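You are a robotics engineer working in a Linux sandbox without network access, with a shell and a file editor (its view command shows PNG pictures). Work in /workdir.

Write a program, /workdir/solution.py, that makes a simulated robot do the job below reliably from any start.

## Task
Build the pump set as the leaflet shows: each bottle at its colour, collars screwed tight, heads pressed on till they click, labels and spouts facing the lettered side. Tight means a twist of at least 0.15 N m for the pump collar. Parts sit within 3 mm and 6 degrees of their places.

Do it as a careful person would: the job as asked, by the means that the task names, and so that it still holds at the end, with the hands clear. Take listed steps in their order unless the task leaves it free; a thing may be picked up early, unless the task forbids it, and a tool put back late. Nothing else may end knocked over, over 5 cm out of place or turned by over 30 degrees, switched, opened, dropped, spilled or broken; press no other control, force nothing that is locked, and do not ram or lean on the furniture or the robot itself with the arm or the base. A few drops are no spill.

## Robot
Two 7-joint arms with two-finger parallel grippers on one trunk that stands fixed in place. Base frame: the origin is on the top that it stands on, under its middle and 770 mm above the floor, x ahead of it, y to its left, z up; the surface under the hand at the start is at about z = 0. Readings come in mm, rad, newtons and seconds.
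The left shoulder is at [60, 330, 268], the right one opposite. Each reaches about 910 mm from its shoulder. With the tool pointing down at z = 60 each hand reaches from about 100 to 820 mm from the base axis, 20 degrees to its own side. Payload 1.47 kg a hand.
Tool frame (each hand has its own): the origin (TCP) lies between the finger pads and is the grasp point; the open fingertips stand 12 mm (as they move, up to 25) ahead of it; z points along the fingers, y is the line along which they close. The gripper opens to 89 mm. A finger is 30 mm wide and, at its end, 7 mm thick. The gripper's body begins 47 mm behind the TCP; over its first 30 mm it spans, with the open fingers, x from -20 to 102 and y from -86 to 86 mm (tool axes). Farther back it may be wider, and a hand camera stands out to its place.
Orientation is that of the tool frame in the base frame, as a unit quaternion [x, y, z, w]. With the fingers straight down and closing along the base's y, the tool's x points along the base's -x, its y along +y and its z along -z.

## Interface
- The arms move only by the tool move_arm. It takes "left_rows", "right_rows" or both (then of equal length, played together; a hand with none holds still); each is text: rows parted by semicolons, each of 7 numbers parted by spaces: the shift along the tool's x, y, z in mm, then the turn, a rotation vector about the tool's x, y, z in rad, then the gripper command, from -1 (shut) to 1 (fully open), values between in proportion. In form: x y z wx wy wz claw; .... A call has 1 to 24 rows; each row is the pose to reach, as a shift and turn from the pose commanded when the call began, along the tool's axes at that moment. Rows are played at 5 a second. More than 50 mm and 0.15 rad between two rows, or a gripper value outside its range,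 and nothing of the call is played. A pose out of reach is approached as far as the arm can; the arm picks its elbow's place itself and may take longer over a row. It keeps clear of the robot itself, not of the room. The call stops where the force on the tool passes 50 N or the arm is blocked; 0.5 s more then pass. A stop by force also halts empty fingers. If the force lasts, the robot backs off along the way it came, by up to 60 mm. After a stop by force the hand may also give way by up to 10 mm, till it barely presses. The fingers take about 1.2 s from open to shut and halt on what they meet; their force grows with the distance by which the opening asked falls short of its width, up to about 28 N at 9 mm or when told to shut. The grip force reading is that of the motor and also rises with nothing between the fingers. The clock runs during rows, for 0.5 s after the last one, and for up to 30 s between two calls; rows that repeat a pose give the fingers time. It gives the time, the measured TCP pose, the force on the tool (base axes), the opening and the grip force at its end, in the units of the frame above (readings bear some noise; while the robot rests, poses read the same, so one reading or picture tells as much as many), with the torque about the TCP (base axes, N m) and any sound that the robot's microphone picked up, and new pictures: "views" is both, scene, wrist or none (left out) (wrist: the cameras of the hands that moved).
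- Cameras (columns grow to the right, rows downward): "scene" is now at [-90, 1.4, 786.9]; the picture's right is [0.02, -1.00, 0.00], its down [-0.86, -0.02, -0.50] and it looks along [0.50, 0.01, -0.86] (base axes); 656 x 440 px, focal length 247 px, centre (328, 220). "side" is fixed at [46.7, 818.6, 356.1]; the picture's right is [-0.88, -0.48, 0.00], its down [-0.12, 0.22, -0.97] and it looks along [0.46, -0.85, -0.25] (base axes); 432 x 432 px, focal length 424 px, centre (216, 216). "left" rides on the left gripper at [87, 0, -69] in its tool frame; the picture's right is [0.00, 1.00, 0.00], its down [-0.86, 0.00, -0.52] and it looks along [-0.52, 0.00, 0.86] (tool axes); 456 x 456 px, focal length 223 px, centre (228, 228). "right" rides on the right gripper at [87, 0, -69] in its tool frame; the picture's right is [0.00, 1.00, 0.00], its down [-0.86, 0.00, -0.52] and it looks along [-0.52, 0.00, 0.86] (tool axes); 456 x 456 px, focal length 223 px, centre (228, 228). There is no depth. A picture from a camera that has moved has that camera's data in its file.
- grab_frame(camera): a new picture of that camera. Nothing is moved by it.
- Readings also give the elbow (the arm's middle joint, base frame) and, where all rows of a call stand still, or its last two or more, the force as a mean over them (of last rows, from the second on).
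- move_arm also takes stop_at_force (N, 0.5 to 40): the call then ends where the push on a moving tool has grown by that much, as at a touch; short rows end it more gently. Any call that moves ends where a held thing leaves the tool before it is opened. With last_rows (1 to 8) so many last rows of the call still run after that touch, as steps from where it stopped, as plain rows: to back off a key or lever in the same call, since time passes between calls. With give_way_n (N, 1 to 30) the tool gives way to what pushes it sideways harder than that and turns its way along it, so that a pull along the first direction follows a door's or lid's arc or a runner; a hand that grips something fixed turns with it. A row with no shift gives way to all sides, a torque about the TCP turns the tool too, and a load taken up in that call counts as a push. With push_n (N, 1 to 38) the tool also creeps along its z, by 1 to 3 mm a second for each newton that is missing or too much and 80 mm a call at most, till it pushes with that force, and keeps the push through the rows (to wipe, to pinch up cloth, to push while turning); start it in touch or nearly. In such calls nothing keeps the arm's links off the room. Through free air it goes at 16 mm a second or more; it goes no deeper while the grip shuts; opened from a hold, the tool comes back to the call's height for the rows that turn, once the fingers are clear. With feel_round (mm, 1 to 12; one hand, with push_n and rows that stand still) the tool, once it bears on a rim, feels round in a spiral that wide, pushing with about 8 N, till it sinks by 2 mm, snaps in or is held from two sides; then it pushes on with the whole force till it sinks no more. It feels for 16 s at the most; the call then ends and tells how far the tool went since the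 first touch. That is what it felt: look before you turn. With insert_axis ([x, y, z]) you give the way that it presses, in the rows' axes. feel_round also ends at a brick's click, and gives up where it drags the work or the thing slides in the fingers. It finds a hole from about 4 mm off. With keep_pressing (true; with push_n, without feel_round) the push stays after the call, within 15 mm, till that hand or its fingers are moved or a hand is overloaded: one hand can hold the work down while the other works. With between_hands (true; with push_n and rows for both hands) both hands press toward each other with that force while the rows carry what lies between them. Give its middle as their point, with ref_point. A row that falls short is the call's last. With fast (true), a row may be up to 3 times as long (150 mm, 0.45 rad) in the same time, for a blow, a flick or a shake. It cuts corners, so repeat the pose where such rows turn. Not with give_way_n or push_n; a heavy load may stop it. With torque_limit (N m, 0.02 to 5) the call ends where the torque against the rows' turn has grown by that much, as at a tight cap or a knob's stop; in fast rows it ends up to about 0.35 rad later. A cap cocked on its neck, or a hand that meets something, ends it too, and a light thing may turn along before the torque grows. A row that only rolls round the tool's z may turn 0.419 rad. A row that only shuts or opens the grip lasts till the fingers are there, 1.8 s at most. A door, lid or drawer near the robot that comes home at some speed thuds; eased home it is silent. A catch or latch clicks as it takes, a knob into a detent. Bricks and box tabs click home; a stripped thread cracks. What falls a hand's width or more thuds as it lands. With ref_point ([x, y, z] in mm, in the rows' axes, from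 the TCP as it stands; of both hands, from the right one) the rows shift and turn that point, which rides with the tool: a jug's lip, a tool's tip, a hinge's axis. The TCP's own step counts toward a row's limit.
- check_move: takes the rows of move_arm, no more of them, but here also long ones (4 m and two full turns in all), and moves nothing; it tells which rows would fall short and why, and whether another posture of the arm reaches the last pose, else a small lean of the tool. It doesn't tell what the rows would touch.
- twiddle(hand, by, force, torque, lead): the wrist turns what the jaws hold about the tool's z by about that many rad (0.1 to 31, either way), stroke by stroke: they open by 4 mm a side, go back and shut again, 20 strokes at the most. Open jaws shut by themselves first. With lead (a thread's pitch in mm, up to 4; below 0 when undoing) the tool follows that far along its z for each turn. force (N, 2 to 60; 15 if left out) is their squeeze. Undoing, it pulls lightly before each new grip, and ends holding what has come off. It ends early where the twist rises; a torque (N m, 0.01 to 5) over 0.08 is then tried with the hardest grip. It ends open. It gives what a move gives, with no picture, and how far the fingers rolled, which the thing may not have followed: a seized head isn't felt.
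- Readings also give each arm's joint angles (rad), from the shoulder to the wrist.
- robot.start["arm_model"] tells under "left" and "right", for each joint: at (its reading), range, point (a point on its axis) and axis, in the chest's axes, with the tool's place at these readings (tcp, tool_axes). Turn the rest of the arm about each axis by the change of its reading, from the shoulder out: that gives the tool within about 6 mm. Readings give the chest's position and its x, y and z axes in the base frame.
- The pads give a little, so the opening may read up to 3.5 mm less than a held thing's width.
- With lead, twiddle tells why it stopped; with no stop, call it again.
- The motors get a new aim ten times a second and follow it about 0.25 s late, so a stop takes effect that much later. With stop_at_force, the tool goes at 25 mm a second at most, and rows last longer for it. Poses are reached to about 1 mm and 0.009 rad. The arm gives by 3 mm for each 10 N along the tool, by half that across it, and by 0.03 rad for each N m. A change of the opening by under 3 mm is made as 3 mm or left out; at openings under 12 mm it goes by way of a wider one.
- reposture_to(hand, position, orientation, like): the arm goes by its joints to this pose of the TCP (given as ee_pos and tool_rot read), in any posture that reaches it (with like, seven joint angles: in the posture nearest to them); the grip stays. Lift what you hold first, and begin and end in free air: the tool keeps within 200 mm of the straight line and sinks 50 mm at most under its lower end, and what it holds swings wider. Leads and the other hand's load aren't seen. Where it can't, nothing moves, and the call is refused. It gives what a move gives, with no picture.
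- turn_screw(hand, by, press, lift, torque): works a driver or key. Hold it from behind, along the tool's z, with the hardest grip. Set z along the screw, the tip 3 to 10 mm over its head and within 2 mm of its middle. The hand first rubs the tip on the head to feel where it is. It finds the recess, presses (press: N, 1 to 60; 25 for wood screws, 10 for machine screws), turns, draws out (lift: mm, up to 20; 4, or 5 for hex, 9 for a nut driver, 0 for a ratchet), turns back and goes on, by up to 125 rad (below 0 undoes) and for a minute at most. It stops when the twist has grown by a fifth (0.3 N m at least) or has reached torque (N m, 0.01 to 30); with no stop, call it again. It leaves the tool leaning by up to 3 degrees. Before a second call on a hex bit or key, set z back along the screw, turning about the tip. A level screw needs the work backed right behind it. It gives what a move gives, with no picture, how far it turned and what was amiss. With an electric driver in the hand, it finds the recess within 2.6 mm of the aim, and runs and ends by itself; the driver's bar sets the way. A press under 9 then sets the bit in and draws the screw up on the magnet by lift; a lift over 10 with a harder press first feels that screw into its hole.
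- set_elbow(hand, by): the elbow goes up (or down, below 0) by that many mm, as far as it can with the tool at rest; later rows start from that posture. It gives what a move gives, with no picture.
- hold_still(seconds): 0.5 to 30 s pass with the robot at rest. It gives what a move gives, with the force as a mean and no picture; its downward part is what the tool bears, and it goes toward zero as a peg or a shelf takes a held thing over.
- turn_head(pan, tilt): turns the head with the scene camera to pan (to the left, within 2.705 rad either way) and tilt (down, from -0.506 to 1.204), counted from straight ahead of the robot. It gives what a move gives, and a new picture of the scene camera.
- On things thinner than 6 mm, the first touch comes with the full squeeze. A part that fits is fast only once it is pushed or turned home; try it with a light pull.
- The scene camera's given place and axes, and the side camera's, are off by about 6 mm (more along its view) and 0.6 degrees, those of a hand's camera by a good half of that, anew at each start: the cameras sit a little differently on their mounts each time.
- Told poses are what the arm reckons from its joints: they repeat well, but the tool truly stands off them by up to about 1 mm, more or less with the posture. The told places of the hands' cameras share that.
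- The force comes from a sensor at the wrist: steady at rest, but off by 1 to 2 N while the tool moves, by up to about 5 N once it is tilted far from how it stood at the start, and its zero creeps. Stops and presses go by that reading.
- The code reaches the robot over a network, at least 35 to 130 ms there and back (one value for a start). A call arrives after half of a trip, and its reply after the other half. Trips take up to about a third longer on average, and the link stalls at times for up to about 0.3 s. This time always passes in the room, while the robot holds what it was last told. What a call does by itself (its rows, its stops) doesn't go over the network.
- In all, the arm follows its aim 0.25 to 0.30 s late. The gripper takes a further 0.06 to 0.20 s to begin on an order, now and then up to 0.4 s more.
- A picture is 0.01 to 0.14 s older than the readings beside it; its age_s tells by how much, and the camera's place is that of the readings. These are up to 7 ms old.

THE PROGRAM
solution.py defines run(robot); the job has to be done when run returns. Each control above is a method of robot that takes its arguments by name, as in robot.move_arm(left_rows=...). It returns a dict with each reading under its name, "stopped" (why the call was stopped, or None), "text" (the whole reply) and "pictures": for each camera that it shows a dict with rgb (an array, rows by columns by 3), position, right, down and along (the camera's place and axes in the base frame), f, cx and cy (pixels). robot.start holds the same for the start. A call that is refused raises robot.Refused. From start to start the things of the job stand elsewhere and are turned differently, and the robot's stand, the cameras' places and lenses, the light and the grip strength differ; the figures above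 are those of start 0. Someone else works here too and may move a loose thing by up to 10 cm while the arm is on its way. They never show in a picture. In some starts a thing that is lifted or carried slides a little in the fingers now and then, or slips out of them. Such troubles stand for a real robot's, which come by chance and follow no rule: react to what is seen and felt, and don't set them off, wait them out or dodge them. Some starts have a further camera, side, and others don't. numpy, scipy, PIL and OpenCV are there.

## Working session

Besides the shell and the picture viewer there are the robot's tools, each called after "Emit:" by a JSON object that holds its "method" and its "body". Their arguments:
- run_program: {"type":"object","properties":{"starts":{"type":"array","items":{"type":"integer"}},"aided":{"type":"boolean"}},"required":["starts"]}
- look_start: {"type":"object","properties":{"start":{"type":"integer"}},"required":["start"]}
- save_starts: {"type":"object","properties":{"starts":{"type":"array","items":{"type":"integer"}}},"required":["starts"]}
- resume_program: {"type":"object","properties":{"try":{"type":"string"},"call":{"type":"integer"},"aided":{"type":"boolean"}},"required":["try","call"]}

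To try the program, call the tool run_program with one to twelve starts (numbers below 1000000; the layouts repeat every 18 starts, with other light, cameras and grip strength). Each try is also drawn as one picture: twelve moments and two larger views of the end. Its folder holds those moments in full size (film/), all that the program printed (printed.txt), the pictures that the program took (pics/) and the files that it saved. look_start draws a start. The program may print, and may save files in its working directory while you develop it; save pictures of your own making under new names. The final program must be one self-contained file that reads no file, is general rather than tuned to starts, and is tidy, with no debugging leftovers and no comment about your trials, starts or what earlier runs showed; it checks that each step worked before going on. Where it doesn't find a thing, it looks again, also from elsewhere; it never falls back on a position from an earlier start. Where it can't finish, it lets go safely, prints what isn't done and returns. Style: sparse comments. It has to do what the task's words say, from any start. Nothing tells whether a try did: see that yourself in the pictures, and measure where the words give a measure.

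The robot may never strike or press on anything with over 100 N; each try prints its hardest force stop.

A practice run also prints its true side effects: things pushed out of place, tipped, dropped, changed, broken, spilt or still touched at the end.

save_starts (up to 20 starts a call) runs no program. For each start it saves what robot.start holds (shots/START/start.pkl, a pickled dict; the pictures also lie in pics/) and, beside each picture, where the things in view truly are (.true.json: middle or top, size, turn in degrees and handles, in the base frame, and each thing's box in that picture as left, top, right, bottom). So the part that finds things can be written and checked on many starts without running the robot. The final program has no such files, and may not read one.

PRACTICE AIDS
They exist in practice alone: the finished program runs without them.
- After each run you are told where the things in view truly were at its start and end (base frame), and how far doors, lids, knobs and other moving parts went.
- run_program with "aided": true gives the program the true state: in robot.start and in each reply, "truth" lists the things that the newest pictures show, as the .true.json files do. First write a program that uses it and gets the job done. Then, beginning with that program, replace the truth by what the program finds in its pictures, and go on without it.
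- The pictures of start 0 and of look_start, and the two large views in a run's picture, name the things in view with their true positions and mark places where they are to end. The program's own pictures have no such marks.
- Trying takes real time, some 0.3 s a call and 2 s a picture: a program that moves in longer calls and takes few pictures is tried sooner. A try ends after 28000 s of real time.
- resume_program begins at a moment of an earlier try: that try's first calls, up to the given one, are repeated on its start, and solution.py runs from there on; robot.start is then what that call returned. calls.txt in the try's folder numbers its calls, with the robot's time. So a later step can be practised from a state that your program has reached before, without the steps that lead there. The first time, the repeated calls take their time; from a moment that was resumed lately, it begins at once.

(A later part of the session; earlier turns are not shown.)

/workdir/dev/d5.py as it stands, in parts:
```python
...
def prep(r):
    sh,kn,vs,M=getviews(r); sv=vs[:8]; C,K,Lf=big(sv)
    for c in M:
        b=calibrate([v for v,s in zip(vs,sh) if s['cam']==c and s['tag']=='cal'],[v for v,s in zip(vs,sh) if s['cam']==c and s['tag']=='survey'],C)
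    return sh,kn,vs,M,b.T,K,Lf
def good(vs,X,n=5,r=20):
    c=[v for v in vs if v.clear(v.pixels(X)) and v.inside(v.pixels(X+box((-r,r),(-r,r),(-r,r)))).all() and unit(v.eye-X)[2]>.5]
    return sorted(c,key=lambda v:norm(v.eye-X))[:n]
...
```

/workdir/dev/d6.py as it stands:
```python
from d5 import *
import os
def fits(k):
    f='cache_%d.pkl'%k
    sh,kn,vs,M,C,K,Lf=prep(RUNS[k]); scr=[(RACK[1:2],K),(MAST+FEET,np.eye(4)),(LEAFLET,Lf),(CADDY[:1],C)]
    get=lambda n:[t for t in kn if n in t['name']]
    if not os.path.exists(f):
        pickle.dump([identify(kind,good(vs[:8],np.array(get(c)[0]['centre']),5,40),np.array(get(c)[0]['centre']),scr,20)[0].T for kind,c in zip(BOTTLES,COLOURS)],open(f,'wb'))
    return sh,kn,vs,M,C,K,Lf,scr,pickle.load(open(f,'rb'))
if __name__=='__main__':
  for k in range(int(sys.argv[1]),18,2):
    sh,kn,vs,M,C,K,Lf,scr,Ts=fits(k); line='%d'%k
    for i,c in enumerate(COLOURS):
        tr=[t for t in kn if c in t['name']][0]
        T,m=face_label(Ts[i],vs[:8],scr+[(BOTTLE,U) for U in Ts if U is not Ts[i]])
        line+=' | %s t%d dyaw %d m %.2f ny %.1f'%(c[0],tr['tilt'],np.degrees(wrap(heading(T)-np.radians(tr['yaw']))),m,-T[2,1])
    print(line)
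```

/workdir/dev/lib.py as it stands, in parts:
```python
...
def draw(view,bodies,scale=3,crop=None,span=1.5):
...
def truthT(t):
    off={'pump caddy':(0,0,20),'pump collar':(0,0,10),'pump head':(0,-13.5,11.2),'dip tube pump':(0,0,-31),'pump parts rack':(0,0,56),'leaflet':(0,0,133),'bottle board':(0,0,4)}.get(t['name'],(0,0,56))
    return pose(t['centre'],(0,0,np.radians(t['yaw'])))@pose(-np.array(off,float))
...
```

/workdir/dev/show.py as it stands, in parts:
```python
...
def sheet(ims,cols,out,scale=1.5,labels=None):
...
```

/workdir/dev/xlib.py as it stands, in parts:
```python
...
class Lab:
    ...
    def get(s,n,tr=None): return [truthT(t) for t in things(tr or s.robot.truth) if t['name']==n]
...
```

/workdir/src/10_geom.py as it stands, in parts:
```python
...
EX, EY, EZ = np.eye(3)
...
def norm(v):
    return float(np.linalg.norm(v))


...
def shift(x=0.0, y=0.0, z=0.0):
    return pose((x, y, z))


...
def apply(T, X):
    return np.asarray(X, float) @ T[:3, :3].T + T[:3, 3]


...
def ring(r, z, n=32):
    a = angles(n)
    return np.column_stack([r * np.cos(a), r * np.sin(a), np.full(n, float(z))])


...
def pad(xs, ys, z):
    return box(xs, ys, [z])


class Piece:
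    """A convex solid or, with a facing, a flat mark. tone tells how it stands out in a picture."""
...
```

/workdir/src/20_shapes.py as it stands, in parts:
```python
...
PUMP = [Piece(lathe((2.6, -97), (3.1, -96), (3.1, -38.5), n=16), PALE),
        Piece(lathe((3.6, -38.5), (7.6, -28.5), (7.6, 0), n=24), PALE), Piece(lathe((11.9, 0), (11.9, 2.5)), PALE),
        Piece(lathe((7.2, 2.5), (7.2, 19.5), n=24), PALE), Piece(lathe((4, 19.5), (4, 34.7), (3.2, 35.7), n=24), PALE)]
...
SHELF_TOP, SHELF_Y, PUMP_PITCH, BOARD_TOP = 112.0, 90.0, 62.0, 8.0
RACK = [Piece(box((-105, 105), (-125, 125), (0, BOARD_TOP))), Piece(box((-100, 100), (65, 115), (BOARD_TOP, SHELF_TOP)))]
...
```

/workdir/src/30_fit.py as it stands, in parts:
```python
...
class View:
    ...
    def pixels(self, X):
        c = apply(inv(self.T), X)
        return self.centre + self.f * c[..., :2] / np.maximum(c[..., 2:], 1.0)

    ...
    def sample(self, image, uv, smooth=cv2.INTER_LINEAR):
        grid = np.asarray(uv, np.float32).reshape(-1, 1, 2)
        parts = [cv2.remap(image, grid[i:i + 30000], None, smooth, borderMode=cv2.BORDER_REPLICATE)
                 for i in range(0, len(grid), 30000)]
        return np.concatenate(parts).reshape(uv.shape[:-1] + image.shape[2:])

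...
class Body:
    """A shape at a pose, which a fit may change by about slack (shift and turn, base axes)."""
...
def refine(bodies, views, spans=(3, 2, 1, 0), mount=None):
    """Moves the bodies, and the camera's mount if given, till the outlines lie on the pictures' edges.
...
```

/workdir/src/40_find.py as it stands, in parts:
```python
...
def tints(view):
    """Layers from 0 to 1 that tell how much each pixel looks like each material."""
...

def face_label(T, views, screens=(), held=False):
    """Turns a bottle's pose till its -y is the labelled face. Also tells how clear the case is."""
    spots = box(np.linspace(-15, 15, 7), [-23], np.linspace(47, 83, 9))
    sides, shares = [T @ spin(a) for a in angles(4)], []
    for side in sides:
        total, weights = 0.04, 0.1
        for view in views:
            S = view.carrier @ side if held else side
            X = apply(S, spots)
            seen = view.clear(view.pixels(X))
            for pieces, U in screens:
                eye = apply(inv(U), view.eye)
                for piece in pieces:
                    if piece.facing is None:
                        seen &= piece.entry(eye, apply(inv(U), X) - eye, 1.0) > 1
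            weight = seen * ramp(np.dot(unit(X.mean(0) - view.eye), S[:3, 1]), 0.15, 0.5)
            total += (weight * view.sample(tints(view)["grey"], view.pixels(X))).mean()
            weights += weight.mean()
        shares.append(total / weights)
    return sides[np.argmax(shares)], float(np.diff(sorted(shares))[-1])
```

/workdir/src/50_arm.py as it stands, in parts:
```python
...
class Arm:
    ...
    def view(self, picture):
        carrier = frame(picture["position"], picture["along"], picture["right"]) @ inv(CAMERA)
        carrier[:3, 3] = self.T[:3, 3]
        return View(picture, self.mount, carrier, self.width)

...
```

View /workdir/dev/a.png

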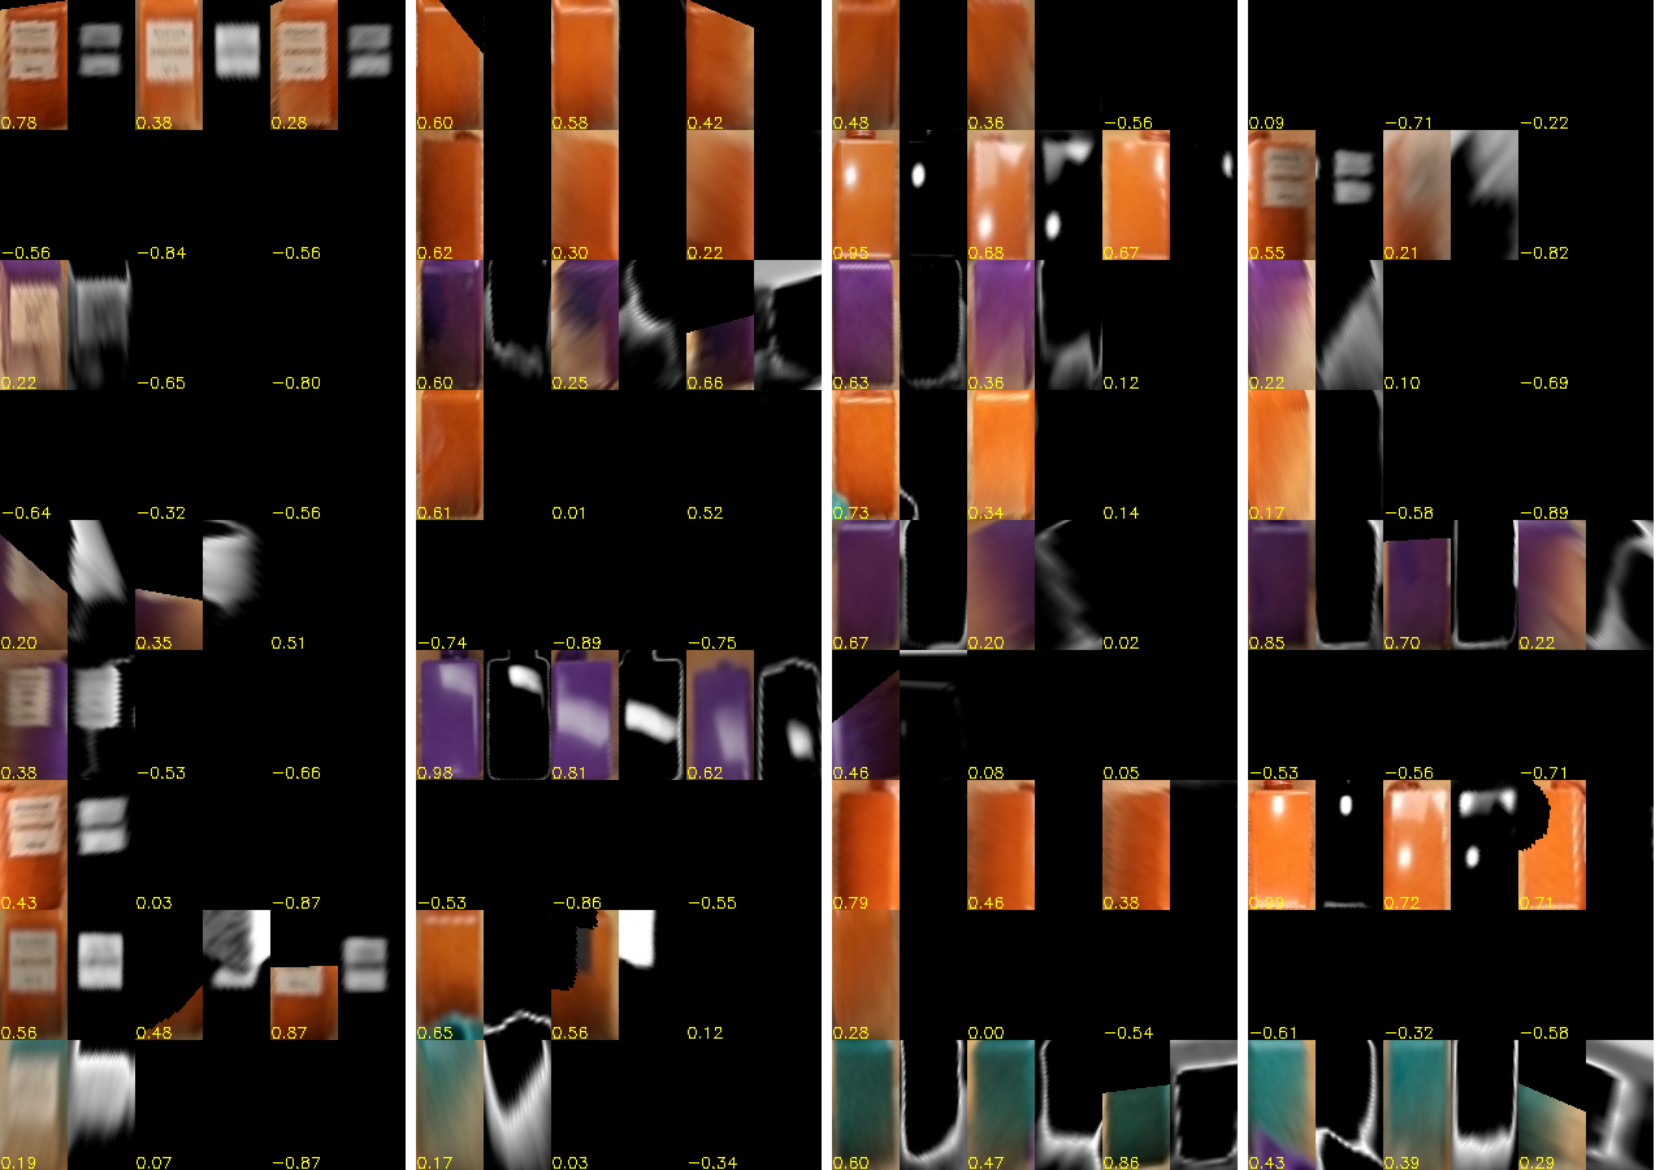

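```bash
cd /workdir; python3 - <<'E'
p='src/40_find.py'; s=open(p).read()
s=s.replace('def face_label(T, views, screens=(), held=False):','def face_label(colour, T, views, screens=(), held=False):')
s=s.replace('total, weights = 0.04, 0.1','total, weights = 0.05, 0.1').replace('0.15, 0.5)\n            total += (weight * view.sample(tints(view)["grey"], view.pixels(X))).mean()','0.25, 0.55)\n            total += (weight * (1 - view.sample(tints(view)[colour], view.pixels(X)))).mean()')
open(p,'w').write(s)
E
cd dev; sed -i 's/face_label(Ts/face_label(c,Ts/' d6.py; (python3 d6.py 0 > o1.txt &  python3 d6.py 1 > o2.txt; wait); cat o1.txt o2.txt
```

```text
0 | t t0 dyaw 0 m 0.00 ny -0.0 | p t0 dyaw 0 m 0.78 ny -0.0 | o t90 dyaw -1 m 0.49 ny 1.0
2 | t t0 dyaw -89 m 0.00 ny 0.0 | p t0 dyaw 0 m 0.43 ny -0.0 | o t0 dyaw -90 m 0.00 ny 0.0
4 | t t0 dyaw 0 m 0.81 ny -0.0 | p t0 dyaw 0 m 0.43 ny 0.0 | o t0 dyaw 1 m 0.37 ny -0.0
6 | t t0 dyaw 0 m 0.84 ny -0.0 | p t0 dyaw 0 m 0.57 ny 0.0 | o t90 dyaw 81 m 0.32 ny 0.1
8 | t t0 dyaw 1 m 0.81 ny 0.0 | p t15 dyaw 87 m 0.00 ny -0.2 | o t0 dyaw 0 m 0.43 ny 0.0
10 | t t0 dyaw -1 m 0.42 ny -0.0 | p t0 dyaw 0 m 0.45 ny -0.0 | o t0 dyaw 0 m 0.45 ny -0.0
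12 | t t0 dyaw 0 m 0.47 ny -0.0 | p t0 dyaw 0 m 0.45 ny 0.0 | o t0 dyaw 0 m 0.44 ny 0.0
14 | t t0 dyaw 0 m 0.89 ny 0.0 | p t0 dyaw 0 m 0.44 ny -0.0 | o t90 dyaw 0 m 0.49 ny 1.0
16 | t t0 dyaw 0 m 0.46 ny 0.0 | p t12 dyaw 0 m 0.45 ny 0.1 | o t0 dyaw 0 m 0.35 ny 0.0
1 | t t0 dyaw 0 m 0.72 ny -0.0 | p t0 dyaw 0 m 0.38 ny -0.0 | o t0 dyaw 0 m 0.83 ny -0.0
3 | t t0 dyaw -1 m 0.76 ny 0.0 | p t0 dyaw 0 m 0.43 ny -0.0 | o t13 dyaw 0 m 0.71 ny 0.2
5 | t t0 dyaw 0 m 0.87 ny 0.0 | p t0 dyaw 0 m 0.43 ny -0.0 | o t0 dyaw 0 m 0.46 ny 0.0
7 | t t0 dyaw 0 m 0.46 ny 0.0 | p t90 dyaw -72 m 0.32 ny 0.1 | o t0 dyaw 2 m 0.46 ny 0.0
9 | t t0 dyaw 0 m 0.87 ny 0.0 | p t0 dyaw 0 m 0.42 ny -0.0 | o t90 dyaw -62 m 0.43 ny -0.0
11 | t t0 dyaw 0 m 0.37 ny -0.0 | p t0 dyaw 0 m 0.44 ny 0.0 | o t0 dyaw 0 m 0.46 ny 0.0
13 | t t0 dyaw 1 m 0.35 ny 0.0 | p t0 dyaw -88 m 0.00 ny -0.0 | o t0 dyaw 0 m 0.00 ny -0.0
15 | t t0 dyaw 0 m 0.78 ny 0.0 | p t90 dyaw 1 m 0.45 ny 1.0 | o t0 dyaw 0 m 0.48 ny -0.0
17 | t t0 dyaw -1 m 0.75 ny -0.0 | p t0 dyaw 0 m 0.10 ny -0.0 | o t90 dyaw 1 m 0.26 ny -1.0
```

```bash
cd /workdir/dev; cat > d7.py <<'E'
from d5 import *
RV=[RACK[0],Piece(pad((-100,100),(65,115),SHELF_TOP),None,EZ)]
ims=[]
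for k in range(int(sys.argv[1]),18,2):
    sh,kn,vs,M,C,K,Lf=prep(RUNS[k]); get=lambda n:[t for t in kn if n in t['name']]
    b=refine([Body(RV,K,(10,10,.5,.001,.001,.1),screens=[(RACK[1:2],K@shift(z=-2))])],vs[:8],(10,6,4,2,0))
    line='%d rack %s -> %s %.2f'%(k,err(K,truthT(get('rack')[0])),err(b.T,truthT(get('rack')[0])),b.support)
    for x in (-62,0,62,31):
        T=b.T@shift(x,SHELF_Y,SHELF_TOP); g=good(vs,T[:3,3])
        p=refine([Body(PUMP[2:],T,(3,3,.5,.005,.005,0))],g,(3,2,0)); d=min(norm(truthT(t)[:3,3]-p.T[:3,3]) for t in get('dip'))
        line+=' | %.2f d%.1f w%.2f'%(p.support,d,np.mean([v.sample(tints(v)['white'],v.pixels(apply(p.T,ring(6,12,6)))).mean() for v in g]))
    print(line)
    print('    ry %d'%b.T[1,3],[(t['name'],np.round(t['centre']).astype(int).tolist(),np.round(t['size']).astype(int).tolist()) for t in kn if not any(w in t['name'] for w in('pump','leaflet','board'))])
    if k<4: ims+=[draw(v,[b],1) for v in vs[4:8]]
sheet(ims,4,'a%s.png'%sys.argv[1],1)
E
(python3 d7.py 0 > o1.txt &  python3 d7.py 1 > o2.txt; wait); cat o1.txt o2.txt
```

```text
0 rack (3 0 -0°) -> (1 -1 0°) 0.73 | 0.79 d1.1 w0.80 | 0.80 d0.7 w0.81 | 0.85 d1.0 w0.84 | 0.03 d30.8 w0.38
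    ry -200 [('hair roller', [250, -554, 133], [40, 40, 60])]
2 rack (-1 0 -0°) -> (-0 0 0°) 0.74 | 0.87 d0.5 w0.84 | 0.83 d0.6 w0.82 | 0.87 d0.4 w0.85 | 0.04 d30.8 w0.38
    ry -199 [('hair roller', [250, -554, 133], [40, 40, 60])]
4 rack (6 -4 -1°) -> (0 -1 0°) 0.85 | 0.82 d1.3 w0.78 | 0.78 d0.9 w0.81 | 0.77 d0.9 w0.71 | 0.02 d29.5 w0.44
    ry -227 [('hair roller', [250, -604, 133], [40, 40, 60])]
6 rack (-6 -3 -1°) -> (-0 -0 0°) 0.73 | 0.85 d0.6 w0.77 | 0.79 d0.4 w0.84 | 0.88 d0.8 w0.82 | 0.00 d31.0 w0.24
    ry -311 [('hair roller', [300, -654, 133], [40, 40, 60])]
8 rack (3 3 -1°) -> (0 1 -0°) 0.75 | 0.87 d1.6 w0.78 | 0.86 d1.5 w0.77 | 0.84 d1.7 w0.77 | 0.04 d29.4 w0.31
    ry -202 [('hair roller', [300, -554, 133], [40, 40, 60])]
10 rack (3 0 -0°) -> (0 -0 0°) 0.70 | 0.87 d0.5 w0.90 | 0.85 d0.6 w0.93 | 0.84 d0.7 w0.84 | 0.03 d30.4 w0.32
    ry -200 [('hair roller', [250, -554, 133], [40, 40, 60])]
12 rack (-3 -2 3°) -> (-1 -1 0°) 0.71 | 0.80 d0.7 w0.65 | 0.84 d0.4 w0.63 | 0.76 d0.5 w0.59 | 0.02 d30.7 w0.25
    ry -204 [('hair roller', [350, -554, 133], [40, 40, 60])]
14 rack (1 2 0°) -> (-0 -0 0°) 0.79 | 0.78 d0.5 w0.76 | 0.90 d0.5 w0.72 | 0.83 d0.5 w0.73 | 0.03 d30.8 w0.34
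    ry -292 [('hair roller', [300, -654, 133], [40, 40, 60])]
16 rack (2 3 -0°) -> (0 -0 -0°) 0.81 | 0.76 d0.8 w0.88 | 0.78 d0.6 w0.84 | 0.82 d0.8 w0.87 | 0.04 d30.6 w0.61
    ry -125 [('hair roller', [300, -504, 133], [40, 40, 60])]
1 rack (7 -2 1°) -> (1 -0 -0°) 0.80 | 0.85 d0.2 w0.78 | 0.87 d0.5 w0.79 | 0.82 d0.3 w0.71 | 0.04 d30.5 w0.38
    ry -192 [('hair roller', [300, -554, 133], [40, 40, 60])]
3 rack (4 -6 1°) -> (-1 -0 0°) 0.77 | 0.86 d0.9 w0.72 | 0.86 d0.5 w0.77 | 0.85 d0.6 w0.78 | 0.09 d30.9 w0.39
    ry -248 [('hair roller', [300, -604, 133], [40, 40, 60])]
5 rack (1 -1 -0°) -> (0 -1 0°) 0.82 | 0.84 d1.2 w0.81 | 0.83 d1.2 w0.80 | 0.79 d1.0 w0.74 | 0.02 d30.0 w0.40
    ry -223 [('hair roller', [300, -604, 133], [40, 40, 60])]
7 rack (2 -1 2°) -> (1 -1 0°) 0.76 | 0.86 d1.1 w0.84 | 0.89 d0.7 w0.82 | 0.86 d1.0 w0.80 | 0.04 d30.5 w0.40
    ry -205 [('hair roller', [250, -554, 133], [40, 40, 60])]
9 rack (1 2 -1°) -> (0 0 -0°) 0.84 | 0.84 d0.9 w0.77 | 0.88 d1.1 w0.71 | 0.89 d0.8 w0.72 | 0.05 d30.9 w0.32
    ry -303 [('hair roller', [300, -654, 133], [40, 40, 60])]
11 rack (1 2 -0°) -> (1 -1 0°) 0.82 | 0.82 d0.5 w0.63 | 0.87 d0.9 w0.66 | 0.91 d0.3 w0.69 | 0.00 d30.7 w0.31
    ry -208 [('hair roller', [350, -554, 133], [40, 40, 60])]
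13 rack (2 1 -0°) -> (-0 0 0°) 0.74 | 0.74 d0.7 w0.93 | 0.73 d0.4 w0.95 | 0.88 d0.3 w0.93 | 0.05 d29.1 w0.66
    ry -140 [('hair roller', [200, -504, 133], [40, 40, 60])]
15 rack (3 0 -0°) -> (0 0 -0°) 0.80 | 0.89 d0.3 w0.86 | 0.93 d0.3 w0.88 | 0.88 d0.4 w0.84 | 0.02 d30.9 w0.31
    ry -199 [('hair roller', [300, -554, 133], [40, 40, 60])]
17 rack (1 0 -2°) -> (-0 -0 -0°) 0.81 | 0.78 d0.6 w0.90 | 0.83 d0.7 w0.85 | 0.79 d0.6 w0.86 | 0.03 d30.9 w0.49
    ry -164 [('hair roller', [250, -504, 133], [40, 40, 60])]
```

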